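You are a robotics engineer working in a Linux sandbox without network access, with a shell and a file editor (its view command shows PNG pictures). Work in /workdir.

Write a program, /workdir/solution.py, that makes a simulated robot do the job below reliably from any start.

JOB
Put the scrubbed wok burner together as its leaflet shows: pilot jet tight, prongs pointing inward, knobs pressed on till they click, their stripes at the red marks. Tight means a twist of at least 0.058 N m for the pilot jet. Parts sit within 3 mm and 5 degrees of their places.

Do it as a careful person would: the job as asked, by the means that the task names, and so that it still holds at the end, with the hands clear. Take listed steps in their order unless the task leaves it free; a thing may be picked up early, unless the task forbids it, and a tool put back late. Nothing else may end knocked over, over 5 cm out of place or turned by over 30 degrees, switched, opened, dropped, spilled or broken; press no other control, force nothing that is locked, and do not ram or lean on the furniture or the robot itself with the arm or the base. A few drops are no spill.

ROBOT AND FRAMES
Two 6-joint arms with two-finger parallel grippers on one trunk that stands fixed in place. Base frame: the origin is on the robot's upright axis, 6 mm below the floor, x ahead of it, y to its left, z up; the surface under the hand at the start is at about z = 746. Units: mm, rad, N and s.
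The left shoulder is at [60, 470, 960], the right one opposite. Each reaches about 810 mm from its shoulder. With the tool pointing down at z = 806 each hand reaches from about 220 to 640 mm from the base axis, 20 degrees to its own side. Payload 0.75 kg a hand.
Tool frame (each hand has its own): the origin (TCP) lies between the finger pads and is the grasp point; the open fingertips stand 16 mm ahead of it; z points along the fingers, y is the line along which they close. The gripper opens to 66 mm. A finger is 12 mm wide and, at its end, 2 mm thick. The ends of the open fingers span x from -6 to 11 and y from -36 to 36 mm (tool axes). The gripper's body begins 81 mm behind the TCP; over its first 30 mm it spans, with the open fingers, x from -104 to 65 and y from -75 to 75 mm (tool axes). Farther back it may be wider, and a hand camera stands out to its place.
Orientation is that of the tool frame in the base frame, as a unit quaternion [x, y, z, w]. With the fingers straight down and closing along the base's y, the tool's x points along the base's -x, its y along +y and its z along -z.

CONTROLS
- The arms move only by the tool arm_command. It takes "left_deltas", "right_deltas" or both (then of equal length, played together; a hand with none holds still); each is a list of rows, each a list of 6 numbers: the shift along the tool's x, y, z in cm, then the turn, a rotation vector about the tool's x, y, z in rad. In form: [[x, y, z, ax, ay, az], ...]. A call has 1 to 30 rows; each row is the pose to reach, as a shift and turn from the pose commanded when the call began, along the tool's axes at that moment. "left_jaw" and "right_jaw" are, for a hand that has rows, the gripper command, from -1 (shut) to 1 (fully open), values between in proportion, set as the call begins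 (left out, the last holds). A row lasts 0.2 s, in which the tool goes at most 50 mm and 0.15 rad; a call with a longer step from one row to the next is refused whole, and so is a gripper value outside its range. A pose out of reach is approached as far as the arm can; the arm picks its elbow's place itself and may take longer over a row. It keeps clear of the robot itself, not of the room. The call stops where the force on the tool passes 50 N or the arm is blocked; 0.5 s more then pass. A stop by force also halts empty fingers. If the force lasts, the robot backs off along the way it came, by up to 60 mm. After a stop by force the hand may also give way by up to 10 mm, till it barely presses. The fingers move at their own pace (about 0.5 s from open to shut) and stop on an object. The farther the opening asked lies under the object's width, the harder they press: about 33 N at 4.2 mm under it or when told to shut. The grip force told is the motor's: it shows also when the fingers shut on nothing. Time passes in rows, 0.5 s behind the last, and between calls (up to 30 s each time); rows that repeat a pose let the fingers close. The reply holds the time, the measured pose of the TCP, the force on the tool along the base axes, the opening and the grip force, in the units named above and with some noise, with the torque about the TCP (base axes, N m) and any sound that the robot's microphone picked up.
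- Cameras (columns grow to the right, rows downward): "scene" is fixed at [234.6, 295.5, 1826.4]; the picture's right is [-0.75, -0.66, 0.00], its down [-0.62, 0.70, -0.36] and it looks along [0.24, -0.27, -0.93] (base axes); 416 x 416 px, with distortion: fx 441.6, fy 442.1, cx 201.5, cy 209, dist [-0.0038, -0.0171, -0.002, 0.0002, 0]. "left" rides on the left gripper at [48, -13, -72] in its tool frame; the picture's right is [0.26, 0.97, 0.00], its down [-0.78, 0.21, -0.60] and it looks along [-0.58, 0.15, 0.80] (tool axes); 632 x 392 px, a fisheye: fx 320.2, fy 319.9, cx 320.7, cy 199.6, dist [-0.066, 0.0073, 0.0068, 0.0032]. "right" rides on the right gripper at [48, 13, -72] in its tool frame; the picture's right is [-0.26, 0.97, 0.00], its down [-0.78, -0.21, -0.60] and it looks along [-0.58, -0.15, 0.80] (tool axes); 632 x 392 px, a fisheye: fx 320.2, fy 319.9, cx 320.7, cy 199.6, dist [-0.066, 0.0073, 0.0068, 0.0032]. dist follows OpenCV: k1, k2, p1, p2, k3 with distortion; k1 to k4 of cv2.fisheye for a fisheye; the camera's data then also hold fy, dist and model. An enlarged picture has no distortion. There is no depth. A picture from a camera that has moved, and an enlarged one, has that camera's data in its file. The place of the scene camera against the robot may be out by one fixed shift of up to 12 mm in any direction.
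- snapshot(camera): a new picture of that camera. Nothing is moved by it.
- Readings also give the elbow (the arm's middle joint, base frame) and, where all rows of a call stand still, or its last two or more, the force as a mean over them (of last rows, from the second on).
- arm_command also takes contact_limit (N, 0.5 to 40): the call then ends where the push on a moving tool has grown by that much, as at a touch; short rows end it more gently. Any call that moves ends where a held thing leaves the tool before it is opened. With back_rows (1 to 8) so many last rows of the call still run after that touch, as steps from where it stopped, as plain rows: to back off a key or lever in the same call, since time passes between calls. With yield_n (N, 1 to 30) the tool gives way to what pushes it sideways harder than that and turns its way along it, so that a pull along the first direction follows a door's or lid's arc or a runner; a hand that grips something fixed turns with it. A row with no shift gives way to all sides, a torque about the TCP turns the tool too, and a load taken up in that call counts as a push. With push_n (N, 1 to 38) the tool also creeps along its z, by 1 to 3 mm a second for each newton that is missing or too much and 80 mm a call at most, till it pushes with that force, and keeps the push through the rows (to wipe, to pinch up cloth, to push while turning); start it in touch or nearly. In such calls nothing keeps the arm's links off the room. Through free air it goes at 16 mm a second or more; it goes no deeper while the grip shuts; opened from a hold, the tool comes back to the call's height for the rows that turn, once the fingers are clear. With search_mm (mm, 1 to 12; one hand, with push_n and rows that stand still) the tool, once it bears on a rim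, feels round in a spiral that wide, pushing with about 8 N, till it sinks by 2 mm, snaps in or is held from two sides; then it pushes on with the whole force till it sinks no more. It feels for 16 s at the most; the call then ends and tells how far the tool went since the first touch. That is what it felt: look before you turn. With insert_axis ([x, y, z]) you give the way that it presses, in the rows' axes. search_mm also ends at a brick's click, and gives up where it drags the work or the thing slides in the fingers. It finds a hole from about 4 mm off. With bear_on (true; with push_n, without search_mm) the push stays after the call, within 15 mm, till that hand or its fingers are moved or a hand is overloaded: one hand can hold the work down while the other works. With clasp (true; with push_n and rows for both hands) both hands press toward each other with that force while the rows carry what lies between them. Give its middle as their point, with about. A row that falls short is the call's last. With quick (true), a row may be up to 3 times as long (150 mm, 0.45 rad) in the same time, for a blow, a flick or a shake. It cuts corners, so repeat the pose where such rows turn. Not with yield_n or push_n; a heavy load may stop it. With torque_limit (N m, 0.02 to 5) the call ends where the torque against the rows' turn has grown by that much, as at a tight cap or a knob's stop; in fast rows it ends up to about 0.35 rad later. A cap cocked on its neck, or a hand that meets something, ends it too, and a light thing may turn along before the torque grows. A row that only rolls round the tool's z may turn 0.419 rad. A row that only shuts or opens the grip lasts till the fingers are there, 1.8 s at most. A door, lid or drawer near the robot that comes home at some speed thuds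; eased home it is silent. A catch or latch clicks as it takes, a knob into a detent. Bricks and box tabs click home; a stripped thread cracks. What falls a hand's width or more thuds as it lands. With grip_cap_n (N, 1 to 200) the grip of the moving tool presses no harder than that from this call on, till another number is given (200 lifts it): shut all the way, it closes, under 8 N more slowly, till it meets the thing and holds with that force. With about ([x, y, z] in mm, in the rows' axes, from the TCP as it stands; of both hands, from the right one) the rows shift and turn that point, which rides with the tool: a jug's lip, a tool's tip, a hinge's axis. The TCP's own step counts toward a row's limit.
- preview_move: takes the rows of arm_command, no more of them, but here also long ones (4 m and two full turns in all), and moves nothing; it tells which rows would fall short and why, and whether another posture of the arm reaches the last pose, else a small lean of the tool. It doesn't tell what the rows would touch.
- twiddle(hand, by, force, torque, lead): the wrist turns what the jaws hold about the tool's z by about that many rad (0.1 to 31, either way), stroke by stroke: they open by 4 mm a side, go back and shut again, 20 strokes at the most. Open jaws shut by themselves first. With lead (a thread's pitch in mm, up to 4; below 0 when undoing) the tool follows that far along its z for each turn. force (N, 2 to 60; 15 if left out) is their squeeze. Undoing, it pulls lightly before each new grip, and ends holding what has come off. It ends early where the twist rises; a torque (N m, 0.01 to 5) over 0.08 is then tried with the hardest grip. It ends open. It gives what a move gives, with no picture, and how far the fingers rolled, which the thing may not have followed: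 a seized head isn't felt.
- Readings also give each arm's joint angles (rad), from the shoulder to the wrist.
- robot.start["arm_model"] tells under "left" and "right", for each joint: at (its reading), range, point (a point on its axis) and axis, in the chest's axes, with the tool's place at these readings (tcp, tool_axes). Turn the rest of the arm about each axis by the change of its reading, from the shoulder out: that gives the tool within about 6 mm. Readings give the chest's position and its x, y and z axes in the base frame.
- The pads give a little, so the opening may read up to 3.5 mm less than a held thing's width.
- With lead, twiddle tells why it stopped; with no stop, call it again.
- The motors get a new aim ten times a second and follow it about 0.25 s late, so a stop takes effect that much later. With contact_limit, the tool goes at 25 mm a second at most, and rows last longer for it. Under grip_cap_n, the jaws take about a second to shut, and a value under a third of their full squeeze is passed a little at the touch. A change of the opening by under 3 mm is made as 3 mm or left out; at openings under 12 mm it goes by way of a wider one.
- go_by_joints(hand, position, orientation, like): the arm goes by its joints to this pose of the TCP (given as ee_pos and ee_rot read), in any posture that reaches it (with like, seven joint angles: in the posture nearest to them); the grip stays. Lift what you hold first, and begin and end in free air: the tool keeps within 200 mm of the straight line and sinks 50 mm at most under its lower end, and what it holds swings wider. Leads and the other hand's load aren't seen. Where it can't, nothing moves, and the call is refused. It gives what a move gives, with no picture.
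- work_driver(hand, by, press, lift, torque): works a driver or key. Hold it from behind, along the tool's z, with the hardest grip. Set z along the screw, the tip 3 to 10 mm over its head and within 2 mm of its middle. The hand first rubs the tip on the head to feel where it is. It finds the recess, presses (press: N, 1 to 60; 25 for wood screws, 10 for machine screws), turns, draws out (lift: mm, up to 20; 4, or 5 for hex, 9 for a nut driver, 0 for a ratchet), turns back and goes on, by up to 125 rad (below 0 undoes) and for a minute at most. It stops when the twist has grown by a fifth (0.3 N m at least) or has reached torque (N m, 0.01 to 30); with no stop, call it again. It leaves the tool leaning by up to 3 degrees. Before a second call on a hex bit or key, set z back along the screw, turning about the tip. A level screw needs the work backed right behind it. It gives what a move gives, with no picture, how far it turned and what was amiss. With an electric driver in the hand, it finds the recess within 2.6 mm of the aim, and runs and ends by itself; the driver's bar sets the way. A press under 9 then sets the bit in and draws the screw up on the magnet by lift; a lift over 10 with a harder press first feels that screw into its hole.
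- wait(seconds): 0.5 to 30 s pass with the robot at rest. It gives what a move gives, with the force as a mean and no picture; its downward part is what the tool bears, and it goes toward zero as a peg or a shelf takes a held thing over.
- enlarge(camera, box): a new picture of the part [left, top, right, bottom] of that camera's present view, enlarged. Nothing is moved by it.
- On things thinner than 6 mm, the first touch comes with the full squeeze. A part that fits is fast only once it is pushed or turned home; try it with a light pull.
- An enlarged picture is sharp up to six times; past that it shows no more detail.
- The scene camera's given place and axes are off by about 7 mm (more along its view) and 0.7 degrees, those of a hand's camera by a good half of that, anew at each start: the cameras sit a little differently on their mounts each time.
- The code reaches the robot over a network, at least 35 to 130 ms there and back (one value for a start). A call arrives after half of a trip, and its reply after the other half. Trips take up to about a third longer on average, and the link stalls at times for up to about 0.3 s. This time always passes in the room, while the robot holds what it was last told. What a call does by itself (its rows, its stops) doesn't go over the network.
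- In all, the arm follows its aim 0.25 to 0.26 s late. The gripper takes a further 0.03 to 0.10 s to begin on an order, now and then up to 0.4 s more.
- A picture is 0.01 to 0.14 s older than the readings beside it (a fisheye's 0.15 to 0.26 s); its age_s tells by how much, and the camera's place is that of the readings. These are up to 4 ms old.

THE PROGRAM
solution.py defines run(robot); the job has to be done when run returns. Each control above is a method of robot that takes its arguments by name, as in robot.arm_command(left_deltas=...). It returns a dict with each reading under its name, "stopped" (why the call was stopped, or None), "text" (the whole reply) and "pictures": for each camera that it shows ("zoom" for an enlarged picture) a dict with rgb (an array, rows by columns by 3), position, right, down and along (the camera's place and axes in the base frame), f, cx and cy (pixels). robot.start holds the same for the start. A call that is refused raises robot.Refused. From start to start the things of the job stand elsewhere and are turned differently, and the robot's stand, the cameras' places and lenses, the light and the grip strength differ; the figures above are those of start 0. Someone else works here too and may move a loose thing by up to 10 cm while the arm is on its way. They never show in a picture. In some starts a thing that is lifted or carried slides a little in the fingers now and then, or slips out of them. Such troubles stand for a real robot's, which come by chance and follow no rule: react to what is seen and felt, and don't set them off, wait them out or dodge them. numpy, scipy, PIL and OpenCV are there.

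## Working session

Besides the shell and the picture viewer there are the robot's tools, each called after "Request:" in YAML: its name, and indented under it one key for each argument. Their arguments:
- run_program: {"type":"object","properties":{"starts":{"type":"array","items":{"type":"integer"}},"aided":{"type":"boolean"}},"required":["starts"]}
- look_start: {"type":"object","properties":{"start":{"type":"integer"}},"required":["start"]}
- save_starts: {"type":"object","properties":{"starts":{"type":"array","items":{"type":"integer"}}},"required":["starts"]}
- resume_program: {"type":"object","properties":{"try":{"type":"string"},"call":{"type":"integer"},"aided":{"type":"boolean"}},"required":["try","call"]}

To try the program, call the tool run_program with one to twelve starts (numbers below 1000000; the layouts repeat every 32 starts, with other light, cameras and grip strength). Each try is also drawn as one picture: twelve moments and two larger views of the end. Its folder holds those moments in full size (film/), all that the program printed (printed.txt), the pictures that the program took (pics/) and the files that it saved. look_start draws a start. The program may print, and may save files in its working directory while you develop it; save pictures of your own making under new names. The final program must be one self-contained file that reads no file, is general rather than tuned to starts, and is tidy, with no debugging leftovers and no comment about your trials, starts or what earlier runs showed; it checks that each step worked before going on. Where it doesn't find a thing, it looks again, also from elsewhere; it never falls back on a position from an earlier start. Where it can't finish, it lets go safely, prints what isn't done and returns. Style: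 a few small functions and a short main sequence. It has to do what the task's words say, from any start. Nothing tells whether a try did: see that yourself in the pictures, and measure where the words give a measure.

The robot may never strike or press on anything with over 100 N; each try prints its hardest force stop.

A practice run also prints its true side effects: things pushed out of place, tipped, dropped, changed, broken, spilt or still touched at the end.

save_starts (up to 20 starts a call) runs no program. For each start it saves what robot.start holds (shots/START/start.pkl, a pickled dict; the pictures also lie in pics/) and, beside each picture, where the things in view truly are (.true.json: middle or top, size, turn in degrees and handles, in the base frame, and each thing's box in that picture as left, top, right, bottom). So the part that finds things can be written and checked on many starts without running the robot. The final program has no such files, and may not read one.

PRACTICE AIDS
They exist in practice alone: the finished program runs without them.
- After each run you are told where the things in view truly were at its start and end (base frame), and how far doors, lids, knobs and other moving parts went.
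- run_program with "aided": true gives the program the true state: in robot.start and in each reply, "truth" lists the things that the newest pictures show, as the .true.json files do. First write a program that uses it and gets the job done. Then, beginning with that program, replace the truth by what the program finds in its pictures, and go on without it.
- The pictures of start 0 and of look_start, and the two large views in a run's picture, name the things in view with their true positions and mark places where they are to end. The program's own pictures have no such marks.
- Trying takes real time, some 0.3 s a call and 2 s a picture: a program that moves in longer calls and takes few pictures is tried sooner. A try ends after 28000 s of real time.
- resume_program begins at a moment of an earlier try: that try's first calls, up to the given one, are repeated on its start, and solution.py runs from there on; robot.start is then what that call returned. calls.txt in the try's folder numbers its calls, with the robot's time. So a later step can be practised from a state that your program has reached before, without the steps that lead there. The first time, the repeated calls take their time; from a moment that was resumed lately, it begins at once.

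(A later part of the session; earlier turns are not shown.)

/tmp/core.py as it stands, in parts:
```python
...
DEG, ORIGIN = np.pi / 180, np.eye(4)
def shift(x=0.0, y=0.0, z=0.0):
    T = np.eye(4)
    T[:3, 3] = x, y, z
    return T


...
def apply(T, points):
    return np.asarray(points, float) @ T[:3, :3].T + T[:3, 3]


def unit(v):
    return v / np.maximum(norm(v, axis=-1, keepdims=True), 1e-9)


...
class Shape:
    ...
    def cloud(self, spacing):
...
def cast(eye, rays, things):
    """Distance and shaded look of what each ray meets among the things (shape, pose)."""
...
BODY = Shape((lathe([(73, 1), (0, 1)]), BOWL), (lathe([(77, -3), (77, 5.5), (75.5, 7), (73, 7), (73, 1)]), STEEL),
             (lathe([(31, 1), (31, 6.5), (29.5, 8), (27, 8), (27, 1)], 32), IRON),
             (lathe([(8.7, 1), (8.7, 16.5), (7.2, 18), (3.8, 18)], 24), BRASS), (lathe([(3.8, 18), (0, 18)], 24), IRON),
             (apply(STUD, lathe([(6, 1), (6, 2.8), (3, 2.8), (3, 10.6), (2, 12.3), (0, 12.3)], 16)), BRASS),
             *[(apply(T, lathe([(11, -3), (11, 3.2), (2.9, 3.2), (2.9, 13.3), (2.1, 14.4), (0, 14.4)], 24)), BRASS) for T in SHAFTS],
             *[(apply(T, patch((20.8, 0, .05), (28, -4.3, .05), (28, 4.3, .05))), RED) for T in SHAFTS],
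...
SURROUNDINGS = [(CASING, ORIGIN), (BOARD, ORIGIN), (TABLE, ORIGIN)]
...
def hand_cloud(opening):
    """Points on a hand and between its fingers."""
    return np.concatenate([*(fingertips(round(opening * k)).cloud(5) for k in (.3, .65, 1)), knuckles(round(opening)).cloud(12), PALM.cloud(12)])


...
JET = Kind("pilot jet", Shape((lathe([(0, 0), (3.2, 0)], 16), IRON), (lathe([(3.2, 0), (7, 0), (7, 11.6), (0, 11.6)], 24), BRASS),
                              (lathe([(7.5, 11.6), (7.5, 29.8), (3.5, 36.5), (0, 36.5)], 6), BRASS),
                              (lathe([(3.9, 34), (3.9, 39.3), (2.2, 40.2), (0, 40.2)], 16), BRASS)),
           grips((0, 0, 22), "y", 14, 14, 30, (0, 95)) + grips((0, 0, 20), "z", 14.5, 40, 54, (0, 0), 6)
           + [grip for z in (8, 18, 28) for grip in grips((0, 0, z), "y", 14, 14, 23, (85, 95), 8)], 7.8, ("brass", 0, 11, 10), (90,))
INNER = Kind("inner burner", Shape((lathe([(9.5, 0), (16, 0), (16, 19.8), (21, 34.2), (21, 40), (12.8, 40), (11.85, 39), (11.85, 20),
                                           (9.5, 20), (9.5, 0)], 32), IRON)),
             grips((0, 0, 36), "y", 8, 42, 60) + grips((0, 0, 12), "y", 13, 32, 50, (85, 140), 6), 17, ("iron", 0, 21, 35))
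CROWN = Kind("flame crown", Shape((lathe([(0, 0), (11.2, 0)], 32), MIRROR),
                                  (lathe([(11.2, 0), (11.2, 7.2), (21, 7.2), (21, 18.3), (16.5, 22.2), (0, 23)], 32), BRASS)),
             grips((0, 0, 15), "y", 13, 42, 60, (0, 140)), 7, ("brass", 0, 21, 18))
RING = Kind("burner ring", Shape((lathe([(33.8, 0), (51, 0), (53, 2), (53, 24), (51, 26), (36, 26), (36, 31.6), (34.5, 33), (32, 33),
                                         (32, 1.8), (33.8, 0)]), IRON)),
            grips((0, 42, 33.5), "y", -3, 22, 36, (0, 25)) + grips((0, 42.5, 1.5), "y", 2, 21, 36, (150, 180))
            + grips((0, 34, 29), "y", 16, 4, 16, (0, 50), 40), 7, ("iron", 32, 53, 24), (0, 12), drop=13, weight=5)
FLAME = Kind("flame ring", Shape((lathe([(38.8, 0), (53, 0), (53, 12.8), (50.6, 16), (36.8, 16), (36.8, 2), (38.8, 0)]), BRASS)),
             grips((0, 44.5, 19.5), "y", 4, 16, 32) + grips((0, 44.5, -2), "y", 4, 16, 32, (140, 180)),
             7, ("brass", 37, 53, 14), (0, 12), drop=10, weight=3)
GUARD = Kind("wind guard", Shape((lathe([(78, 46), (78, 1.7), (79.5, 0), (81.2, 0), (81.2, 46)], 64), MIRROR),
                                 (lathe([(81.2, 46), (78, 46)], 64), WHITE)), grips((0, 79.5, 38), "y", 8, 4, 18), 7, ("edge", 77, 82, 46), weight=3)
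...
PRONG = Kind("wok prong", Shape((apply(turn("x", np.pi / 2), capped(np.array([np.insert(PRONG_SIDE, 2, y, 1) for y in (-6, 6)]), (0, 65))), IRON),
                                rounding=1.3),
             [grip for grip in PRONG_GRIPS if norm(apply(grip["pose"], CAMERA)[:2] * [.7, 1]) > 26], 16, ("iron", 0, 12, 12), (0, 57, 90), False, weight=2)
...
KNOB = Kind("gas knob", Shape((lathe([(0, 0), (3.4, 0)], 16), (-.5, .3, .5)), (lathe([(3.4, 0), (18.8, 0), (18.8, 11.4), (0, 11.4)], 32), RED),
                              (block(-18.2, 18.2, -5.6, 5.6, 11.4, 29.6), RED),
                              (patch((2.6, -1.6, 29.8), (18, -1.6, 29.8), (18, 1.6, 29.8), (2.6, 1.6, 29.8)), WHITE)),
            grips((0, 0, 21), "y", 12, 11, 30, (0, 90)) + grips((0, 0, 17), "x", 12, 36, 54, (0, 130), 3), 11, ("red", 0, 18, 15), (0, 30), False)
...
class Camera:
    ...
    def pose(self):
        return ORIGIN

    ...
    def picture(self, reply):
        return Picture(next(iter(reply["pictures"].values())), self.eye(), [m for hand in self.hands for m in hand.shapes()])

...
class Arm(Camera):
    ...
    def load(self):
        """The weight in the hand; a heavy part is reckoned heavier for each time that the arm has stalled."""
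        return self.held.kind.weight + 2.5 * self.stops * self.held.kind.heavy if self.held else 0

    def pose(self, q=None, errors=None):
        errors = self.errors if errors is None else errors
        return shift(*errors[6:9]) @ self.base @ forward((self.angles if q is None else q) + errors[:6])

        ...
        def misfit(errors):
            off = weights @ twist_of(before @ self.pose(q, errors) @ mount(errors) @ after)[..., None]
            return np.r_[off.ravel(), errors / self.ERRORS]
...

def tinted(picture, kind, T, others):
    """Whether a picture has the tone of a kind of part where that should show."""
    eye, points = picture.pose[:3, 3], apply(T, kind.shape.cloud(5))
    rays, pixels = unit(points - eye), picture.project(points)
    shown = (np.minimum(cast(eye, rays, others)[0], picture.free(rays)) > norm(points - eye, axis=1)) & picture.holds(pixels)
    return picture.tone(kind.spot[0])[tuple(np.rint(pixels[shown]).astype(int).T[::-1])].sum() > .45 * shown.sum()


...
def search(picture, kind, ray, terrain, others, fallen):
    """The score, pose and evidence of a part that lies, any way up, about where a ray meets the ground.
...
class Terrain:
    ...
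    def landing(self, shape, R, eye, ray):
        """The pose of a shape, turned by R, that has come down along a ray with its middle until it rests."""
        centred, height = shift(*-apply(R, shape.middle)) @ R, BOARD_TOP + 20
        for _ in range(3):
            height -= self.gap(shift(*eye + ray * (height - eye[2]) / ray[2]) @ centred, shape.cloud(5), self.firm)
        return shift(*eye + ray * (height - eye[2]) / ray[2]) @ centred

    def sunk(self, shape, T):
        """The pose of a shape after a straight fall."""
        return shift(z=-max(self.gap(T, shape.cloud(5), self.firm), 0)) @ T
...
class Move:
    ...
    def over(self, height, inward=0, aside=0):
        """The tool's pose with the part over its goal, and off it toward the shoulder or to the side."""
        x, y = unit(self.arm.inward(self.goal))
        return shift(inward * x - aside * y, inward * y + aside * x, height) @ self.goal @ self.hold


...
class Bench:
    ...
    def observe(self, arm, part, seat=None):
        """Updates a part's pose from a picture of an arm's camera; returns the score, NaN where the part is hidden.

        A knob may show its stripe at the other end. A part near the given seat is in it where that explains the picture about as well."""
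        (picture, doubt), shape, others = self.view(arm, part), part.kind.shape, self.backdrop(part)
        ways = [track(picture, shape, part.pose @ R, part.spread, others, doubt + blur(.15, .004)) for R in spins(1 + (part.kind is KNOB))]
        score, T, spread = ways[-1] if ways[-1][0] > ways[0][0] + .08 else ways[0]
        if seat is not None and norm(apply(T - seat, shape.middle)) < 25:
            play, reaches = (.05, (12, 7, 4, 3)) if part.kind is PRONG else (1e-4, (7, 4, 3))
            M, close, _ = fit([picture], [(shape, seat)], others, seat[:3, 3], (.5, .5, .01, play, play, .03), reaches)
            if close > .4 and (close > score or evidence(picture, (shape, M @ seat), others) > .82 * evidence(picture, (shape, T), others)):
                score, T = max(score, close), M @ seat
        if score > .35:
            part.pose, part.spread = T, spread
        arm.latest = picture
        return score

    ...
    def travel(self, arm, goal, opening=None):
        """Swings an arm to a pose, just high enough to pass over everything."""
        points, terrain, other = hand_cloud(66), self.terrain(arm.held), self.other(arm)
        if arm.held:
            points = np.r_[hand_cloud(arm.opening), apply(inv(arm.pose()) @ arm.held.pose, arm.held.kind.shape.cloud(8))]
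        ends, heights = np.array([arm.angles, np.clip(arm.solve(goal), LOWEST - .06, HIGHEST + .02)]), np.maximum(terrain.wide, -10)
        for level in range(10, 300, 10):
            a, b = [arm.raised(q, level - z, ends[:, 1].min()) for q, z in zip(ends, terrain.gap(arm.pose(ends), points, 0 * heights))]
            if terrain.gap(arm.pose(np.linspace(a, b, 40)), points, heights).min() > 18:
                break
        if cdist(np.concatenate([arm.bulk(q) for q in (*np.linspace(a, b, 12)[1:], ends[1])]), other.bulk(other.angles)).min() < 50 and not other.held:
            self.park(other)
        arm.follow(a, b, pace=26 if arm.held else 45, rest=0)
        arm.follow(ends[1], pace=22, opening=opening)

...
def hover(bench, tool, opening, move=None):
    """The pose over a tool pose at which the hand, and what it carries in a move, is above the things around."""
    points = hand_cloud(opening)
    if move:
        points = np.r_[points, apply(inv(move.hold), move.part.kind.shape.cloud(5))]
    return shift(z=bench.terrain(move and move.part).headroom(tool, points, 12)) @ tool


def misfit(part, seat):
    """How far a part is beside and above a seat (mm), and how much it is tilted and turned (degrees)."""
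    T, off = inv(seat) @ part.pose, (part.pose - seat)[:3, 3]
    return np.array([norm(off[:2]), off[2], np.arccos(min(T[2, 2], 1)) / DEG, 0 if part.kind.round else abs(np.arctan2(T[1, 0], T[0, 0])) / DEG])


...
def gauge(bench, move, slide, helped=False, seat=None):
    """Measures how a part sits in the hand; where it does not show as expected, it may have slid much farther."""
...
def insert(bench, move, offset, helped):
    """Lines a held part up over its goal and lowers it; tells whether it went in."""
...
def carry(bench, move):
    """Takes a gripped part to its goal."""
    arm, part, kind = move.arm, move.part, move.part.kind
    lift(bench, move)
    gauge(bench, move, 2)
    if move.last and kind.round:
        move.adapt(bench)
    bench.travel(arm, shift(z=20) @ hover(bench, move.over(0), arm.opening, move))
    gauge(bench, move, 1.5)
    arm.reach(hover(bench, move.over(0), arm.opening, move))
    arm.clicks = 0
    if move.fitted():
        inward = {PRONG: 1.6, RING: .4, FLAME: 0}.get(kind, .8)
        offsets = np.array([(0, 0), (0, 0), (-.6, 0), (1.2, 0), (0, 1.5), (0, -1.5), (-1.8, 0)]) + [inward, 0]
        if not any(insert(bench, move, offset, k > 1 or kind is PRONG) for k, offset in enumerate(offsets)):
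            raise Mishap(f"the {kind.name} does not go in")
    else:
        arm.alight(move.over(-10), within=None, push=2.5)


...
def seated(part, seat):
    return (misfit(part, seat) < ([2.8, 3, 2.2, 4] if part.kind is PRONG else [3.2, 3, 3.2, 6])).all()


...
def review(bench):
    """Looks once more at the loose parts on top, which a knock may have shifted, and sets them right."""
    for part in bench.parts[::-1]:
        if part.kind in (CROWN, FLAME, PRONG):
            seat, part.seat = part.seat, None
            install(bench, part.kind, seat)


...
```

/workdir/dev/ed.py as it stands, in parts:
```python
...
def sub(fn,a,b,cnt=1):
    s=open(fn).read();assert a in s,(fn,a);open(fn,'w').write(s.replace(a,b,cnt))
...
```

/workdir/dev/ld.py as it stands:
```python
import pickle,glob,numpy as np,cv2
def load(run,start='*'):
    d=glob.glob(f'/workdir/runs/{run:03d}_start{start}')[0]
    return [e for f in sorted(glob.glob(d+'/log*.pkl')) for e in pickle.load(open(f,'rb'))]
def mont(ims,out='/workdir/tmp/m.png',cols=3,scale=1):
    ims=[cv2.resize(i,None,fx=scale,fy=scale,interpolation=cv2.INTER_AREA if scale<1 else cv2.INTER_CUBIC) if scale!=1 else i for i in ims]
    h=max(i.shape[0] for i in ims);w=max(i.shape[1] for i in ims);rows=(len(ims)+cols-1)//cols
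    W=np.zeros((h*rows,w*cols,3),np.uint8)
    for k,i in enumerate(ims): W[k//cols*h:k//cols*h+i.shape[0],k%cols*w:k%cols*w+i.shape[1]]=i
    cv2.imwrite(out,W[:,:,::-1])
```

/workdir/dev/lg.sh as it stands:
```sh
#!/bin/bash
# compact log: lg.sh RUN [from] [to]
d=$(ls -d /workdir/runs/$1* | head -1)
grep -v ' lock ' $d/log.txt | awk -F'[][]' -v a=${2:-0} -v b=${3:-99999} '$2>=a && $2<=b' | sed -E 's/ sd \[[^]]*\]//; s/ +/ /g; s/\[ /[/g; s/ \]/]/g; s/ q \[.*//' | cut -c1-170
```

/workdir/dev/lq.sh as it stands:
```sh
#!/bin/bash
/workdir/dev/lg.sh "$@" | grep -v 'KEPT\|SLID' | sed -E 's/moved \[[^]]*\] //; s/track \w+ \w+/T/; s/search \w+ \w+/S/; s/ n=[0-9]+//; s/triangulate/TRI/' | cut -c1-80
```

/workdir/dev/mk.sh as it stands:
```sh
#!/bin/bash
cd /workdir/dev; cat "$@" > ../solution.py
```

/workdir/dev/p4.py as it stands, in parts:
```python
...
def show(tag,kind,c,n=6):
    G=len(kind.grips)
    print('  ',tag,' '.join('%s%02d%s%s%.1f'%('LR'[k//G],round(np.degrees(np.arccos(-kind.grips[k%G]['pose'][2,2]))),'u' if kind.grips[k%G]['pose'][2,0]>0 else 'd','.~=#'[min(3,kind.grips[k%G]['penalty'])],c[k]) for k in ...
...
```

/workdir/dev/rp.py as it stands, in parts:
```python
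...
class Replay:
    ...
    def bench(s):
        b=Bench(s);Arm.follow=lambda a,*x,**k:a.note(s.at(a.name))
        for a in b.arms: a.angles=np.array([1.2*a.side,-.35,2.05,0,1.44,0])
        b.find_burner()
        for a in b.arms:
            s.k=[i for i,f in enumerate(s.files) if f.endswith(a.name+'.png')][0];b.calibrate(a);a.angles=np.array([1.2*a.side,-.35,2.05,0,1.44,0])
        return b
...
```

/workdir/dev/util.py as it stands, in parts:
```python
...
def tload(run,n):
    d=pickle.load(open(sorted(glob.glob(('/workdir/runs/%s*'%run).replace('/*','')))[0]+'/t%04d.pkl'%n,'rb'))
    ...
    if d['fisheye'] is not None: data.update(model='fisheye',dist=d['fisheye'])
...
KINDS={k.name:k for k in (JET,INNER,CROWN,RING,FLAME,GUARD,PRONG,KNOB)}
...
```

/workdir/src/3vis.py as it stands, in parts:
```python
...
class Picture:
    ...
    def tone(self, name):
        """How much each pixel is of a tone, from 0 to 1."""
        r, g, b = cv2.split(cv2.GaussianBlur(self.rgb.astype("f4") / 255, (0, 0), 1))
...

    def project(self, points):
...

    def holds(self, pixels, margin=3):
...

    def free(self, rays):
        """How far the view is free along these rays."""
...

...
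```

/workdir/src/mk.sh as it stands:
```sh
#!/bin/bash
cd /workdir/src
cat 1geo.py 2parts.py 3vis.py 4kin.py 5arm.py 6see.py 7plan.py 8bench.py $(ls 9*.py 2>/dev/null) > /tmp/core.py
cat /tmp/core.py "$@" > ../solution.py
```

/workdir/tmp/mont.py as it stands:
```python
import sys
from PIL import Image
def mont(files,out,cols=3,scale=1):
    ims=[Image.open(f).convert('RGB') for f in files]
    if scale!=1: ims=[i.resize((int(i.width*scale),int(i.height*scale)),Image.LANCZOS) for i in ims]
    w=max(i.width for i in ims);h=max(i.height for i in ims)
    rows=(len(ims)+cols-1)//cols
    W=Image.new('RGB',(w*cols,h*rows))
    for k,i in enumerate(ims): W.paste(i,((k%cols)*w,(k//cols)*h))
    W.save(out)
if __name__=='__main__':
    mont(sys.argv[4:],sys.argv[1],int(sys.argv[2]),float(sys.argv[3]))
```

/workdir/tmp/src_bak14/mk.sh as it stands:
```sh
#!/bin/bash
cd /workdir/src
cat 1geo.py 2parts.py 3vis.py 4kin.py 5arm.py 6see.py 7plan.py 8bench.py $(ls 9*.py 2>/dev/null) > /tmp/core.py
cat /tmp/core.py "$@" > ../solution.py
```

```bash
cd /workdir && python3 - <<'E'
import glob,re,collections,numpy as np
Z=collections.defaultdict(list);D=collections.defaultdict(list)
for f in sorted(glob.glob('runs/0[45]*/log.txt')):
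    step=None;carry=None
    for l in open(f):
        m=re.search(r'STEP (.*)',l)
        if m: step=m.group(1).strip()
        m=re.search(r'seated n=0 True \[(.*)\]',l)
        if m: Z[step].append((float(m.group(1).split()[1]),f[5:-8]))
        m=re.search(r'carry (wind guard|burner ring|flame ring) .* last',l)
        if m: carry=[m.group(1),0];continue
        m=re.search(r'track (.*?) ([\d.]+) moved \[(.*?)\].* at \[(.*?)\] t([\d.]+) truth.* t(\d+)',l)
        if m and carry and m.group(1)==carry[0]:
            p=np.array(m.group(4).split(),float)
            if np.hypot(*p[:2])<110 and p[2]>10:
                D[carry[0]].append((int(m.group(6)),round(np.hypot(*p[:2])),round(p[2]),f[5:-8]));carry=None
for k,v in Z.items(): print(k,len(v),sorted(v)[:6])
for k,v in D.items():
    print(k,len(v),'tilt hist',np.bincount([x[0] for x in v]));print('   ',sorted(v)[-6:]);print('   z',np.percentile([x[2] for x in v],[0,10,50,90]),'off',sorted(x[1] for x in v)[-8:])
E
```

```text
pilot jet 112 [(-0.9, '040_start14'), (-0.7, '041_start26'), (-0.4, '043_start38'), (-0.3, '041_start15'), (-0.3, '051_start66'), (-0.3, '053_start128')]
inner burner 153 [(0.0, '040_start14'), (0.0, '040_start15'), (0.0, '040_start17'), (0.0, '040_start18'), (0.0, '040_start24'), (-0.0, '041_start19')]
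flame crown 235 [(-8.7, '058_start61'), (0.0, '040_start14'), (0.0, '040_start14'), (0.0, '040_start16'), (0.0, '040_start16'), (0.0, '040_start17')]
burner ring 97 [(-0.8, '040_start16'), (0.0, '040_start14'), (0.0, '040_start17'), (0.0, '040_start18'), (0.0, '040_start24'), (0.0, '040_start27')]
flame ring 232 [(0.0, '040_start14'), (0.0, '040_start14'), (0.0, '040_start16'), (0.0, '040_start16'), (-0.0, '040_start17'), (0.0, '040_start17')]
wind guard 95 [(-0.0, '040_start14'), (0.0, '040_start16'), (-0.0, '040_start17'), (-0.0, '040_start18'), (0.0, '040_start24'), (0.0, '040_start27')]
wok prong 1513 [(-0.1, '040_start14'), (-0.1, '043_start37'), (-0.1, '045_start35'), (-0.1, '045_start35'), (-0.1, '045_start43'), (-0.1, '045_start43')]
gas knob 207 [(0.0, '040_start14'), (0.0, '040_start14'), (0.0, '040_start16'), (0.0, '040_start16'), (0.0, '040_start17'), (0.0, '040_start17')]
None 11 [(-0.0, '044_start36'), (0.0, '044_start36'), (-0.0, '044_start36'), (0.0, '044_start36'), (0.0, '044_start36'), (-0.0, '044_start36')]
ring 2 [(0.0, '049_start45'), (0.0, '050_start45')]
flame 1 [(0.0, '050_start45')]
burner ring 99 tilt hist [11 26  1  3  1  0  0 17 12  2  0  2  0  1  2 10  3  1  2  0  1  0  1  1
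  0  0  0  0  0  0  1  0  0  0  0  0  0  0  0  0  0  0  0  0  0  0  0  0
  0  0  0  0  0  0  0  0  0  0  0  0  0  0  0  0  0  0  0  0  0  0  0  0
  0  0  0  0  0  0  0  0  0  0  0  0  0  0  0  0  0  0  0  0  0  0  0  0
  0  0  0  0  0  0  0  0  0  0  0  0  0  0  0  0  0  0  0  0  0  0  0  0
  0  0  0  0  0  0  0  0  0  0  0  0  0  0  0  0  0  0  0  0  0  0  0  0
  0  0  0  0  0  0  0  0  0  0  0  0  0  0  0  0  0  0  0  0  0  0  0  0
  0  0  1]
    [(18, 1, 82, '051_start23'), (20, 9, 84, '051_start48'), (22, 8, 85, '053_start147'), (23, 11, 84, '051_start45'), (30, 98, 94, '053_start133'), (170, 2, 82, '045_start45')]
   z [63. 78. 84. 89.] off [5, 5, 7, 8, 8, 9, 11, 98]
flame ring 96 tilt hist [10 43  5 10  5  6  7  5  0  1  0  1  2  1]
    [(7, 4, 62, '041_start19'), (9, 1, 79, '054_start203'), (11, 0, 75, '043_start40'), (12, 2, 81, '043_start45'), (12, 2, 86, '053_start135'), (13, 2, 77, '054_start207')]
   z [56. 70. 76. 79.] off [3, 3, 3, 4, 4, 4, 4, 6]
wind guard 98 tilt hist [20 48 15  4  2  1  0  1  2  1  1  0  0  0  0  0  0  0  1  0  0  0  0  2]
    [(8, 9, 62, '052_start61'), (9, 10, 57, '054_start206'), (10, 72, 63, '058_start61'), (18, 26, 80, '053_start130'), (23, 44, 88, '053_start128'), (23, 101, 77, '053_start132')]
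   z [46. 66. 73. 78.] off [6, 7, 9, 10, 26, 44, 72, 101]
```

```bash
cd /workdir && src/mk.sh >/dev/null; cd dev && cat > s7.py <<'E'
from util import *
import os,collections
def filled(picture, kind, T, others):
    eye, points = picture.pose[:3, 3], apply(T, kind.shape.cloud(5))
    rays, pixels = unit(points - eye), picture.project(points)
    shown = (np.minimum(cast(eye, rays, others)[0], picture.free(rays)) > norm(points - eye, axis=1)) & picture.holds(pixels)
    return picture.tone(kind.spot[0])[tuple(np.rint(pixels[shown]).astype(int).T[::-1])].sum() / (shown.sum() + 1),shown.sum()
R=collections.defaultdict(list)
for d in sorted(glob.glob('/workdir/runs/05*')+glob.glob('/workdir/runs/04[35]*')):
    if not os.path.exists(d+'/log.txt'): continue
    for l in open(d+'/log.txt'):
        m=re.match(r'\[(\d+)\] +track (flame crown) (\S+) .*truth\[(.*)\] t(\d+)',l)
        if m and float(m[3])>.35 and os.path.exists(d+'/t%04d.pkl'%int(m[1])):
            p,x=tload(d.split('/')[-1]+'/',int(m[1]));f,n=filled(p,KINDS[m[2]],x['result'][1],[(BODY,ORIGIN),*SURROUNDINGS,*[(KINDS[k].shape,T) for k,T in x['others']]])
            R[norm(np.array(m[4].split(),float))<12].append((round(f,2),n,float(m[3]),d[14:],m[1]))
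for k in R: print(k,len(R[k]),np.percentile([r[0] for r in R[k]],[0,1,5,50,100]),sorted(R[k])[:12])
E
python3 s7.py | sed 's/np.float[0-9]*//g; s/np.int64//g'; grep -n "def tone" -A14 ../src/3vis.py
```

```text
True 896 [0.32 0.55 0.64 0.83 0.99] [((0.32), (304), 0.68, '053_start133', '345'), ((0.45), (306), 0.8, '054_start206', '279'), ((0.46), (310), 0.91, '052_start113', '391'), ((0.48), (310), 0.82, '054_start206', '262'), ((0.51), (310), 0.8, '052_start110', '334'), ((0.52), (273), 0.72, '052_start113', '458'), ((0.52), (273), 0.79, '057_start250', '403'), ((0.54), (273), 0.89, '051_start24', '288'), ((0.54), (310), 0.83, '053_start128', '415'), ((0.55), (310), 0.9, '053_start128', '412'), ((0.56), (307), 0.74, '053_start128', '440'), ((0.57), (310), 0.9, '043_start61', '332')]
False 6 [0.04 0.04 0.04 0.12 0.93] [((0.04), (159), 0.66, '058_start61', '1026'), ((0.04), (216), 0.56, '058_start61', '1021'), ((0.12), (175), 0.56, '058_start61', '1029'), ((0.12), (204), 0.52, '058_start61', '1047'), ((0.91), (309), 0.69, '054_start207', '417'), ((0.93), (271), 0.77, '054_start207', '412')]
27:    def tone(self, name):
28-        """How much each pixel is of a tone, from 0 to 1."""
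29-        r, g, b = cv2.split(cv2.GaussianBlur(self.rgb.astype("f4") / 255, (0, 0), 1))
30-        red, yellow, blue = np.array([r - g, np.minimum(r, g) - b, b - r]) / (r + g + b + .1)
31-        factors = {"red": [red / .3], "brass": [yellow / .2, 2.5 - red / .1], "iron": [2.5 - np.maximum(r, b) / .2, 1.3 - blue / .15],
32-                   "edge": [norm(np.gradient(self.look, axis=(0, 1)), axis=(0, 3)) / .06]}
33-        return np.clip(factors[name], 0, 1).prod(0)
34-
35-    def project(self, points):
36-        p = apply(inv(self.pose), points)
37-        if self.fisheye is None:
38-            return self.centre + self.focus * p[..., :2] / np.maximum(p[..., 2:], 1e-3)
39-        r = norm(p[..., :2], axis=-1, keepdims=True) + 1e-9
40-        a = np.minimum(np.arctan2(r, p[..., 2:]), 1.3)
41-        return self.centre + self.focus * p[..., :2] / r * a * np.polyval([*self.fisheye[::-1], 1], a * a)
```

```bash
cd /workdir && cp -r src tmp/src_bak15 && cat dev/ed.py src/mk.sh src/full.py src/x14.py && python3 - <<'E'
import sys;sys.path.insert(0,'dev')
from ed import *
sub('6see.py','''def tinted(picture, kind, T, others):
    """Whether a picture has the tone of a kind of part where that should show."""''','''def tinted(picture, kind, T, others, share=.45):
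    """Whether a picture has the tone of a kind of part over a share of where that should show."""''')
sub('6see.py','.sum() > .45 * shown.sum()','.sum() > share * shown.sum()')
sub('8bench.py','''        A knob may show its stripe at the other end. A part near the given seat is in it where that explains the picture about as well."""''',
'''        A knob may show its stripe at the other end. A part near the given seat is in it where that explains the picture about as well.
        The bare inner burner has much the outline of the crown, but not its tone."""''')
sub('8bench.py','''        if score > .35:
            part.pose, part.spread = T, spread
''','''        if part.kind is CROWN and score > 0 and not tinted(picture, CROWN, T, others, .22):
            score = 0
        if score > .35:
            part.pose, part.spread = T, spread
''')
sub('8bench.py','''        """Swings an arm to a pose, just high enough to pass over everything."""
        points, terrain, other = hand_cloud(66), self.terrain(arm.held), self.other(arm)
        if arm.held:
            points = np.r_[hand_cloud(arm.opening), apply(inv(arm.pose()) @ arm.held.pose, arm.held.kind.shape.cloud(8))]
''','''        """Swings an arm to a pose, just high enough to pass over everything, also if a wide part droops in the fingers."""
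        points, margin, terrain, other = hand_cloud(66), 18, self.terrain(arm.held), self.other(arm)
        if arm.held:
            points = np.r_[hand_cloud(arm.opening), apply(inv(arm.pose()) @ arm.held.pose, arm.held.kind.shape.cloud(8))]
            margin = max(margin, .4 * arm.held.kind.shape.radius)
''')
sub('8bench.py','points, heights).min() > 18:','points, heights).min() > margin:')
sub('9act.py','''    bench.travel(arm, shift(z=20) @ hover(bench, move.over(0), arm.opening, move))
    gauge(bench, move, 1.5)
''','''    for _ in range(3):
        bench.travel(arm, shift(z=20) @ hover(bench, move.over(0), arm.opening, move))
        gauge(bench, move, 1.5)
        if misfit(part, move.goal)[0] < 25:
            break
''')
sub('9act.py','return (misfit(part, seat) < ([2.8','return (abs(misfit(part, seat)) < ([2.8')
sub('9act.py','seat, part.seat = part.seat, None','seat, part.seat, part.fallen = part.seat, None, True')
E
src/mk.sh; python3 -c "
import sys;sys.path.insert(0,'/tmp')
from core import *
for k in (JET,INNER,CROWN,RING,FLAME,GUARD,PRONG,KNOB): print(k.name,k.shape.radius)"; grep -n "fallen" src/[1-9]*.py | cut -c1-200; grep -h '!!' runs/058*/log.txt | cut -c1-130
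```

```text
import os,re
os.chdir('/workdir/src')
def sub(fn,a,b,cnt=1):
    s=open(fn).read();assert a in s,(fn,a);open(fn,'w').write(s.replace(a,b,cnt))
def put(fn,name,code):
    """replace def/class `name` (first match) by code"""
    s=open(fn).read();m=re.search(r'^( *)(def|class) %s\b'%name,s,re.M);assert m,(fn,name)
    e=re.compile(r'\n+(?= {0,%d}\S)|\n*\Z'%len(m[1])).search(s,m.end())
    code=code.strip('\n')
    open(fn,'w').write(s[:m.start()]+code+s[e.start() if code else e.end():])
#!/bin/bash
cd /workdir/src
cat 1geo.py 2parts.py 3vis.py 4kin.py 5arm.py 6see.py 7plan.py 8bench.py $(ls 9*.py 2>/dev/null) > /tmp/core.py
cat /tmp/core.py "$@" > ../solution.py
def main(robot):
    global install,prepare
    _i,_p=install,prepare
    def install(b,kind,seat): say('STEP',kind.name);_i(b,kind,seat);keep(b)
    def prepare(b): _p(b);keep(b)
    _run(robot)
def main(robot):
    b=restore(robot,'043_start36',903)
    kind,seat=STEPS[-2];p=[p for p in b.parts if p.kind is KNOB and p.seat is not None][0];p.seat=None
    for _ in range(2):
        inspect(b,p,seat);seated(p,seat);inspect(b,p,seat,max);seated(p,seat)
        if not _: m=plan(b,p,seat);perform(b,m)
    for p in b.parts[:4]:
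        for c in (min,max): inspect(b,p,p.seat,c);seated(p,p.seat)
pilot jet 21.284031572989175
inner burner 29.000000000000004
flame crown 22.073513539987243
burner ring 54.947702408744995
flame ring 53.60037313302959
wind guard 84.39454958704384
wok prong 49.73178058344583
gas knob 24.055976388415417
src/6see.py:97:def search(picture, kind, ray, terrain, others, fallen):
src/6see.py:100:    A good fit in a usual attitude settles the matter; but a crown or ring that may have fallen looks much the same upside down."""
src/6see.py:101:    shape, found, overturned = kind.shape, [], fallen and kind in (CROWN, RING, FLAME)
src/8bench.py:9:        self.seat, self.fast, self.fallen = None, kind not in (JET, KNOB), False
src/8bench.py:70:            score, T, length = search(picture, kind, ray, terrain, self.backdrop(part), part.fallen)
src/8bench.py:84:        lost = [part for part in self.parts if part.pose is None and not self.find(part, self.scene, views, .42 if part.fallen else .5)]
src/8bench.py:184:        score, T, length = search(picture, part.kind, unit(part.middle() - picture.pose[:3, 3]), self.terrain(part), others, part.fallen)
src/9act.py:252:        if (score < (.8 if part.fallen else .65) and not entered(part, seat) and bench.rethink(arm, part)) or score > .45:
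src/9act.py:306:                part.fallen = True
src/9act.py:351:            seat, part.seat, part.fallen = part.seat, None, True
[350] !! stopped in row 4 (right hand): the held thing left the tool; the commanded pose is now the measured one ['stopped in row 
[807] !! None ['heard: snap']
[850] !! None ['heard: snap']
[987] !! None ['heard: snap']
[1032] !! None ['heard: snap']
[807] !! None ['heard: snap']
[850] !! None ['heard: snap']
[777] !! None ['heard: snap']
[870] !! None ['heard: snap']
[772] !! None ['heard: snap']
[848] !! None ['heard: snap']
[871] !! None ['heard: snap']
[950] !! None ['heard: snap']
[388] !! stopped in row 5 (left hand): the held thing left the tool; the commanded pose is now the measured one ['stopped in row 5
[411] !! stopped in row 10 (left hand): the held thing left the tool; the commanded pose is now the measured one ['stopped in row 
[758] !! None ['heard: snap']
[802] !! None ['heard: snap']
[1148] !! None ['heard: snap']
[1207] !! None ['heard: snap']
[1021] !! None ['heard: snap']
[1066] !! None ['heard: snap']
[1240] !! None ['heard: snap']
[1283] !! None ['heard: snap']
[293] !! stopped in row 6 (right hand): the held thing left the tool; the commanded pose is now the measured one ['stopped in row 
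[990] !! None ['heard: snap']
[1032] !! None ['heard: snap']
[404] !! stopped in row 9 (right hand): the held thing left the tool; the commanded pose is now the measured one ['stopped in row 
[930] !! None ['heard: snap']
[1013] !! None ['heard: snap']
```

```bash
cd /workdir; dev/lq.sh 058_start262 254 460 | head -110
```

```text
[254] STEP inner burner
[259] T 0.84 at [-28.2 -167.1 -44.7] t0.9 truth[-0.5 -0.4 -0.2] t0
[259] seated False [169.4 -44.7 0.9 0.]
[259] pick inner burner right slant 10 up w 42 op 65.7 cost 4.0 stand [-260. -16
[262] T 0.75 at [-28.9 -167.4 -45.3] t0.7 truth[0.1 -0.1 0.3] t0
[270] lower False F -0.1/0.9 [0.2 -0.2 -1.4] [0.1 -0.1 -0.4]
[272] jaws 0 40.5 33.3
[272] carry inner burner right slant 10 up w 42 op 40.5 cost 4.0 stand [-260. -1
[274] T 0.73 at [-30.3 -166.8 -34.] t2.0 truth[1.7 -0.6 0.] t1
[278] T 0.70 at [-261.4 -157.1 -24.7] t0.3 truth[1.7 -0.5 0.7] t2
[284] lower True F 2.6/-0.8 [0.4 0. 9.4] [0.2 -0.2 -0.3]
[287] jaws 50.5 50.6 0.1
[289] T 0.51 at [-260.7 -159.9 -57.3] t0.3 truth[2.2 -0.8 0.3] t0
[289] seated False [305.8 -57. 0. 0.]
[292] T 0.67 at [-260.4 -160.3 -57.1] t0.1 truth[2. -0.3 0.1] t0
[292] seated False [305.8 -57.1 0.1 0.]
[292] pick inner burner left slant 35 up w 42 op 66.1 cost 1.1 last [0. 0. 0.] t
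[297] T 0.01 at [-258.7 -158. -57.9] t2.0 truth[61.6 51.3 0.9] t0
[300] T 0.00 at [-260.3 -160.2 -57.1] t0.2 truth[63.3 54.1 0.1] t0
[300] MISHAP the inner burner is no longer there
[302] jaws 76.1 66.1 0.0
[305] jaws 76.1 66.1 0.0
[316] S 0.17 [-173.3 95.9 2.1] t58 truth[-19.9 -185.4 -49.8] t0
[317] S 0.16 [-176.8 16.3 36.2] t148 truth[-18.7 -132.8 -56.3] t0
[318] S 0.24 [-201.7 -100.6 -17.7] t123 truth[-12. -5.1 -8.3] t0
[319] S 0.38 [-80.6 -81. 19.] t85 truth[-130.3 -39.2 -57.7] t0
[320] S none
[321] S 0.30 [-178.3 -256.6 14.4] t119 truth[-22.5 167.7 -41.7] t0
[324] T 0.28 at [1.2 7.9 -6.4] t4.3 truth[-196.7 -114. -50.6] t0
[326] S 0.35 [288.3 380.3 -50.2] t25 truth[-485.2 -494.7 -4.9] t0
[327] S 0.16 [72.9 -161.2 -5.9] t122 truth[-284.9 62.8 -20.4] t0
[328] S 0.18 [-159.5 -216.6 -5.8] t144 truth[-49.3 109.6 -15.1] t0
[329] S 0.50 [-56.6 -227.8 -33.5] t27 truth[-144.9 129.6 -21.3] t0
[330] S 0.27 [-67.3 -219.2 -5.3] t114 truth[-135.4 130.6 -23.6] t0
[331] S 0.37 [-49.4 21.7 38.6] t120 truth[-131.7 -134.5 -65.5] t0
[335] S 0.41 [246.7 289.5 -22.9] t111 truth[-455.9 -381.4 -7.] t0
[336] S 0.18 [39.9 -96.6 36.2] t116 truth[-243.2 -26.3 -64.5] t0
[337] S 0.58 [8.5 -408.3 -20.6] t99 truth[-205.7 282.6 -13.1] t0
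[338] S 0.21 [-175.8 -318.6 -33.3] t95 truth[-18.3 232.3 -1.8] t0
[339] S 0.19 [43.4 -176.4 14.9] t117 truth[-258.1 70.7 -42.8] t0
[340] S 0.30 [305.1 -226.6 -23.5] t108 truth[-501.8 139.5 -7.2] t0
[345] T 0.27 at [11.5 -406. -18.2] t106.1 truth[-208.8 280.8 -13.3] t0
[345] S 0.26 [10.5 -408.2 -25.8] t106 truth[-207.8 283. -5.5] t0
[345] rethink False
[347] S 0.15 [67.7 -201.1 11.5] t122 truth[-274.3 81. -38.] t0
[348] S 0.24 [-154.9 -520. -47.3] t38 truth[-41.7 426.2 -5.6] t0
[349] S 0.12 [221.5 -561.9 -35.6] t90 truth[-403.4 469.1 -1.2] t0
[350] S 0.26 [91.7 -408.7 -23.2] t107 truth[-289. 283.5 -8.1] t0
[351] T 0.31 at [-0.3 8.6 -5.4] t4.2 truth[-197.5 -113.5 -51.5] t0
[353] S 0.23 [295.8 379.3 -50.3] t25 truth[-492.8 -493.8 -4.9] t0
[354] S 0.17 [91.3 -126.5 -5.] t94 truth[-273.6 33.9 -30.5] t0
[355] S 0.53 [-59.5 -224.9 -31.3] t28 truth[-142.6 126.6 -23.4] t0
[356] S 0.15 [-168. -218.8 -5.8] t146 truth[-38.4 118.5 -14.6] t0
[357] S 0.23 [-50.2 -223.9 -24.9] t59 truth[-132.1 126.7 -22.4] t0
[358] S 0.16 [242.2 -268.7 -50.3] t26 truth[-447.4 164.9 -4.8] t0
[358] MISHAP the inner burner is not to be found
[360] jaws 76.1 66.1 0.1
[363] jaws 76.1 66.1 0.0
[374] S 0.17 [-173.3 96. 2.4] t59 truth[-19.8 -185.3 -49.7] t0
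[375] S 0.19 [-200.3 -3.6 -37.3] t85 truth[-16.5 -102.3 -1.2] t0
[376] S 0.24 [-201.6 -100.6 -17.5] t124 truth[-11.9 -5.4 -8.2] t0
[377] S 0.39 [-80.5 -81.2 19.] t85 truth[-130.2 -39.2 -57.6] t0
[378] S none
[379] S 0.29 [-177.9 -256.6 14.3] t119 truth[-22.6 167.7 -41.5] t0
[382] T 0.32 at [-1.9 12. -4.6] t4.8 truth[-196.2 -116.8 -52.3] t0
[384] S 0.10 [87.9 -123.2 -2.2] t95 truth[-268.6 28.7 -33.2] t0
[385] S 0.25 [299.6 376.2 -50.1] t25 truth[-496.7 -490.7 -5.] t0
[386] S 0.16 [239.9 386.5 -11.8] t153 truth[-438.1 -483.6 -7.3] t0
[387] S 0.17 [-161.9 -191.8 -2.7] t142 truth[-44.6 78. -18.6] t0
[388] S 0.31 [-63.5 -212. -7.7] t107 truth[-138.5 124.3 -23.3] t0
[389] S 0.29 [-56.3 21.9 2.1] t8 truth[-143.5 -128. -58.8] t0
[393] S 0.43 [284.7 272.2 -42.8] t70 truth[-469.4 -392.5 -1.1] t0
[394] S 0.33 [52.4 -80.5 9.9] t38 truth[-261.6 -25.3 -62.7] t0
[395] S 0.61 [9.7 -410.5 -25.9] t100 truth[-206.9 284.8 -7.6] t0
[396] S 0.17 [-175.9 -319.8 -33.7] t94 truth[-18.1 233.5 -2.] t0
[397] S 0.19 [51.5 -183.2 10.1] t115 truth[-256.4 60.9 -38.6] t0
[398] S 0.16 [-216.3 -132.4 -35.2] t93 truth[-0.5 28.2 -0.9] t0
[403] T 0.27 at [9.9 -407.6 -24.] t106.1 truth[-207.1 282.3 -7.5] t0
[403] S 0.25 [35.1 -408. -23.1] t107 truth[-232.5 282.9 -7.9] t0
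[403] rethink False
[405] S 0.12 [220.7 -561.2 -35.1] t91 truth[-402.8 468.5 -1.4] t0
[406] S 0.22 [59.4 -191.9 17.5] t172 truth[-258.4 84. -34.7] t0
[407] S 0.20 [-163.3 -518.8 -47.5] t37 truth[-33.4 424.8 -5.5] t0
[408] S 0.01 [137.4 -437.7 -49.1] t30 truth[-344.4 331.5 -5.2] t0
[409] S 0.10 [117.3 -380. -17.4] t124 truth[-299.1 280.6 -8.4] t0
[410] T 0.33 at [-2.8 12.1 -4.1] t4.4 truth[-195.4 -117.4 -52.9] t0
[412] S 0.20 [247.2 384. -10.9] t156 truth[-446.4 -482.1 -7.8] t0
[413] S 0.16 [234.3 359.8 -48.] t35 truth[-440.2 -473.2 -5.3] t0
[414] S 0.11 [90. -125.9 -3.8] t94 truth[-270.6 31.4 -31.9] t0
[415] S 0.14 [-135.6 -208.6 -33.7] t48 truth[-49.1 110.8 -16.8] t0
[416] S 0.45 [74.9 -177.4 -3.] t90 truth[-251.9 70. -34.] t0
[417] S 0.25 [-47. -219.9 -20.8] t68 truth[-133.7 122.9 -23.7] t0
[417] MISHAP the inner burner is not to be found
[419] jaws 76.1 66.1 0.1
[422] jaws 76.1 66.1 0.0
[433] S 0.16 [-173.2 95.6 2.5] t59 truth[-19.9 -184.9 -49.7] t0
[434] S 0.15 [-176.5 13.8 30.9] t147 truth[-18.9 -109.1 -51.1] t0
[435] S 0.24 [-202. -100.8 -18.1] t122 truth[-11.9 -5.4 -8.2] t0
[436] S 0.38 [-80.5 -81.2 18.8] t85 truth[-130.3 -39.2 -57.5] t0
[437] S none
[438] S 0.29 [-178.3 -254.9 16.6] t117 truth[-22.3 166.3 -44.6] t0
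[441] T 0.47 at [-0.2 10.9 -2.6] t19.9 truth[-203.5 -116. -53.2] t0
[441] S none
[441] rethink False
[441] seated False [10.9 -2.6 19.9 0.]
[444] T 0.19 at [9.1 7.2 -6.9] t17.8 truth[-212.2 -112.7 -49.1] t0
[444] S none
[444] rethink False
[446] S 0.88 [-197.4 -104.4 -57.5] t0 truth[0.5 -1.5 0.6] t0
[451] T 0.58 at [-198.1 -105.5 -57.3] t0.4 truth[1.3 -0.4 0.3] t0
```

```bash
cd /workdir && ls runs/058_start262/pics | head -5; ls runs/058_start262/pics | wc -l; python3 tmp/mont.py tmp/m.png 3 0.7 runs/058_start262/o0297.jpg runs/058_start262/o0300.jpg runs/058_start262/o0318.jpg runs/058_start262/o0398.jpg runs/058_start262/o0446.jpg runs/058_start262/o0451.jpg; cd dev; python3 - <<'E'
from util import *
k=pickle.load(open('/workdir/runs/058_start262/k0300.pkl','rb'))
for p in k['parts']: print(None if p[0] is None else p[0][:3,3])
print(k['board'][:3,3],k['scene'][:3,3])
E
```

```text
000_left.json
000_left.png
000_right.json
000_right.png
000_scene.json
602
[-114.    176.29  -45.  ]
[-113.26  228.28  -45.  ]
[-112.53  280.28  -45.  ]
[-111.79  332.27  -45.  ]
[ 53.45 266.7  -44.13]
[ -19.49 -294.09  -44.83]
[ 110.4  -267.01  -44.49]
[-215.98 -236.59  -55.77]
[-161.34 -301.57  -48.03]
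[  98.23 -155.83  -44.36]
None
[-64.    0.    4.5]
[29.47 -4.26  0.  ] [-249.1    85.98 1005.68]
```

View /workdir/tmp/m.png

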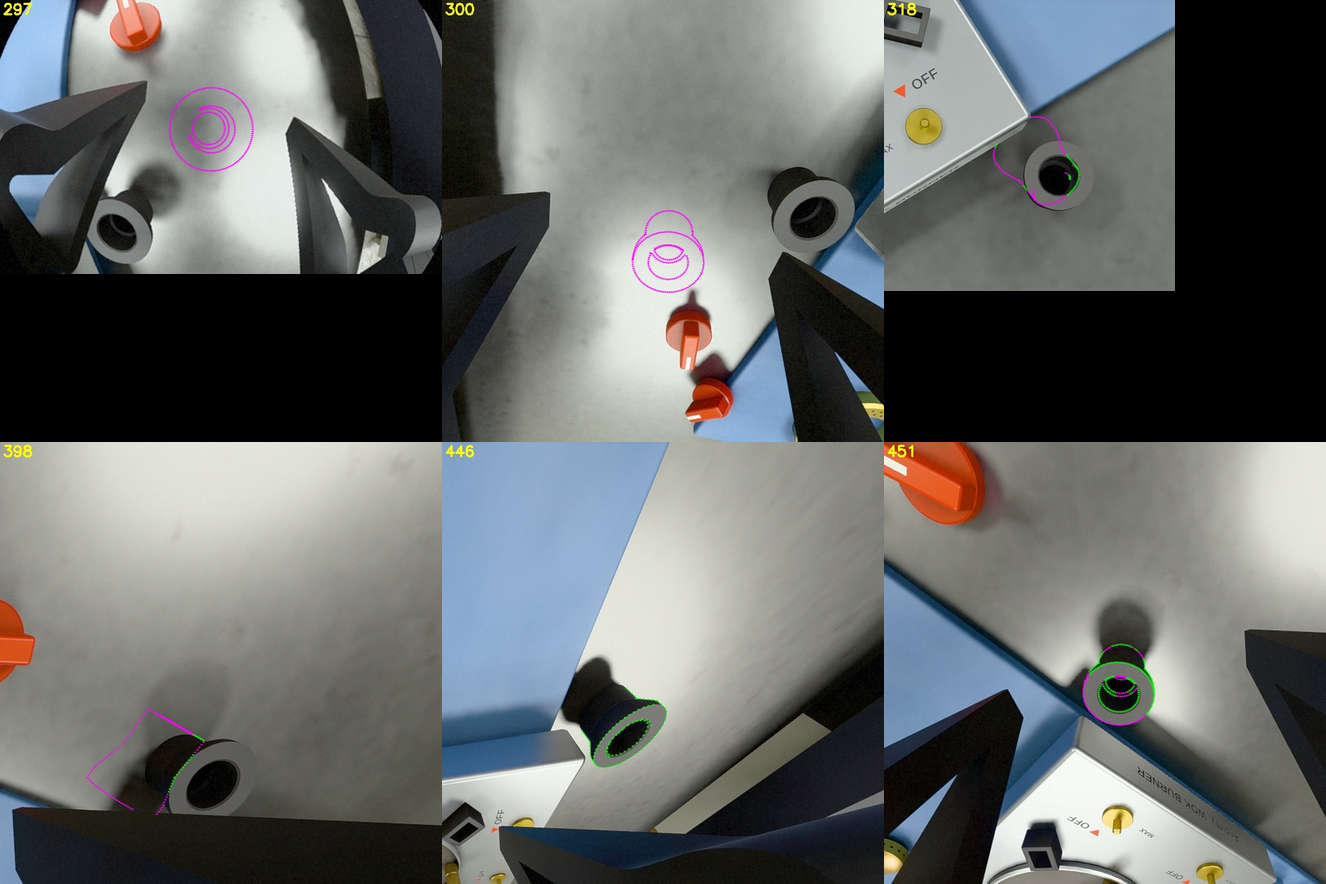

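```bash
cd /workdir/dev && cat rp.py | head -30; ls ../runs/058_start262/pics | grep -v json | sed -n '60,100p' | tr '\n' ' '; sed -n '310,321p' ../runs/058_start262/calls.txt; sed -n 1,26p ../src/3vis.py
```

```text
"""replay of a tidy run's pictures: R=Replay(run,start); b=R.bench(); R.goto(b,n)"""
from util import *
import os,core
class Replay:
    class Refused(Exception): pass
    def __init__(s,run,start):
        s.start=pickle.load(open(f'/workdir/shots/{start}/start.pkl','rb'));s.reply=dict(s.start)
        s.files=sorted(glob.glob(f'/workdir/runs/{run}_start{start}/pics/*.png'),key=lambda f:int(os.path.basename(f).split('_')[0]))[3:];s.k=0
        s.nums=[int(os.path.basename(f).split('_')[0]) for f in s.files]
        s.mounts={}
        for n in('left','right'):
            T=shift(*s.start[n+'_ee_pos']);T[:3,:3]=Rotation.from_quat(s.start[n+'_ee_rot']).as_matrix();s.mounts[n]=inv(T)@Picture(s.start['pictures'][n]).given
    def data(s,k): return dict(json.load(open(s.files[k][:-3]+'json')),rgb=cv2.imread(s.files[k])[...,::-1].copy())
    def at(s,n):
        T=Picture(s.data(s.k)).given@inv(s.mounts[n]);s.reply=dict(s.reply,**{n+'_ee_pos':T[:3,3],n+'_ee_rot':Rotation.from_matrix(T[:3,:3]).as_quat()});return s.reply
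    def snapshot(s,**k): s.k+=1;return dict(pictures=dict(a=s.data(s.k-1)))
    enlarge=snapshot
    def bench(s):
        b=Bench(s);Arm.follow=lambda a,*x,**k:a.note(s.at(a.name))
        for a in b.arms: a.angles=np.array([1.2*a.side,-.35,2.05,0,1.44,0])
        b.find_burner()
        for a in b.arms:
            s.k=[i for i,f in enumerate(s.files) if f.endswith(a.name+'.png')][0];b.calibrate(a);a.angles=np.array([1.2*a.side,-.35,2.05,0,1.44,0])
        return b
    def goto(s,arm,n): s.k=s.nums.index(n);arm.note(s.at(arm.name))
def assembled(b):
    for kind,seat in STEPS:
        p=[p for p in b.parts if p.kind is kind and p.seat is None][0];p.pose=p.seat=seat
def tw(T): return twist_of(T)*[1,1,1,57.3,57.3,57.3]
1104_left.png 1109_zoom.png 1112_zoom.png 1115_left.png 1127_left.png 1130_left.png 1133_zoom.png 1135_left.png 1138_zoom.png 113_right.png 1154_left.png 1157_zoom.png 1162_left.png 1167_zoom.png 116_zoom.png 1170_zoom.png 1175_left.png 1187_left.png 1192_left.png 1194_left.png 1205_left.png 120_right.png 1216_left.png 1219_zoom.png 1222_right.png 1234_right.png 1240_right.png 1242_right.png 1251_right.png 1253_right.png 1264_right.png 1275_right.png 1281_zoom.png 1282_zoom.png 1285_zoom.png 1288_zoom.png 1291_zoom.png 1294_zoom.png 134_right.png 139_right.png 141_right.png 310 493.2 s arm_command
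311 493.2 s enlarge
312 493.4 s enlarge
313 493.4 s enlarge
314 493.5 s enlarge
315 493.6 s enlarge
316 494.3 s enlarge
317 495.2 s enlarge
318 496.1 s enlarge
319 496.9 s enlarge
320 498.0 s enlarge
321 499.1 s enlarge
# ---------------------------------------------------------------- pictures and fitting

class Picture:
    """A camera's picture, as brightness, yellowness and redness, with its lens, its pose and what blocks its view."""

    def __init__(self, data, pose=None, masks=()):
        self.given = shift(*data["position"])
        self.given[:3, :3] = Rotation.from_matrix(np.c_[data["right"], data["down"], data["along"]]).as_matrix()
        self.pose = self.given if pose is None else pose
        self.masks = [(shape, inv(self.pose) @ T) for shape, T in masks]
        self.focus = np.array([data["f"], data.get("fy", data["f"])])
        self.centre = np.array([data["cx"], data["cy"]]) - .5
        self.fisheye = data["dist"] if data.get("model") == "fisheye" else None
        self.rgb = data["rgb"]
        r, g, b = cv2.split(cv2.GaussianBlur(self.rgb.astype("f4") / 255, (0, 0), .8))
        gain = 1 / (cv2.GaussianBlur((r + g + b) / 3, (0, 0), 8) + .3)
        self.look = cv2.merge([.2 * (r + g + b), np.minimum(r, g) - b + .3 * (r - b), r - g]) * gain[..., None]
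        self.size = np.array(self.rgb.shape[1::-1])

    def shrunk(self, factor):
        """The same picture with fewer pixels."""
        small = copy(self)
        small.look = cv2.GaussianBlur(cv2.resize(self.look, None, fx=factor, fy=factor, interpolation=cv2.INTER_AREA), (0, 0), .6)
        small.focus, small.centre, small.size = self.focus * factor, (self.centre + .5) * factor - .5, np.array(small.look.shape[1::-1])
        return small
```

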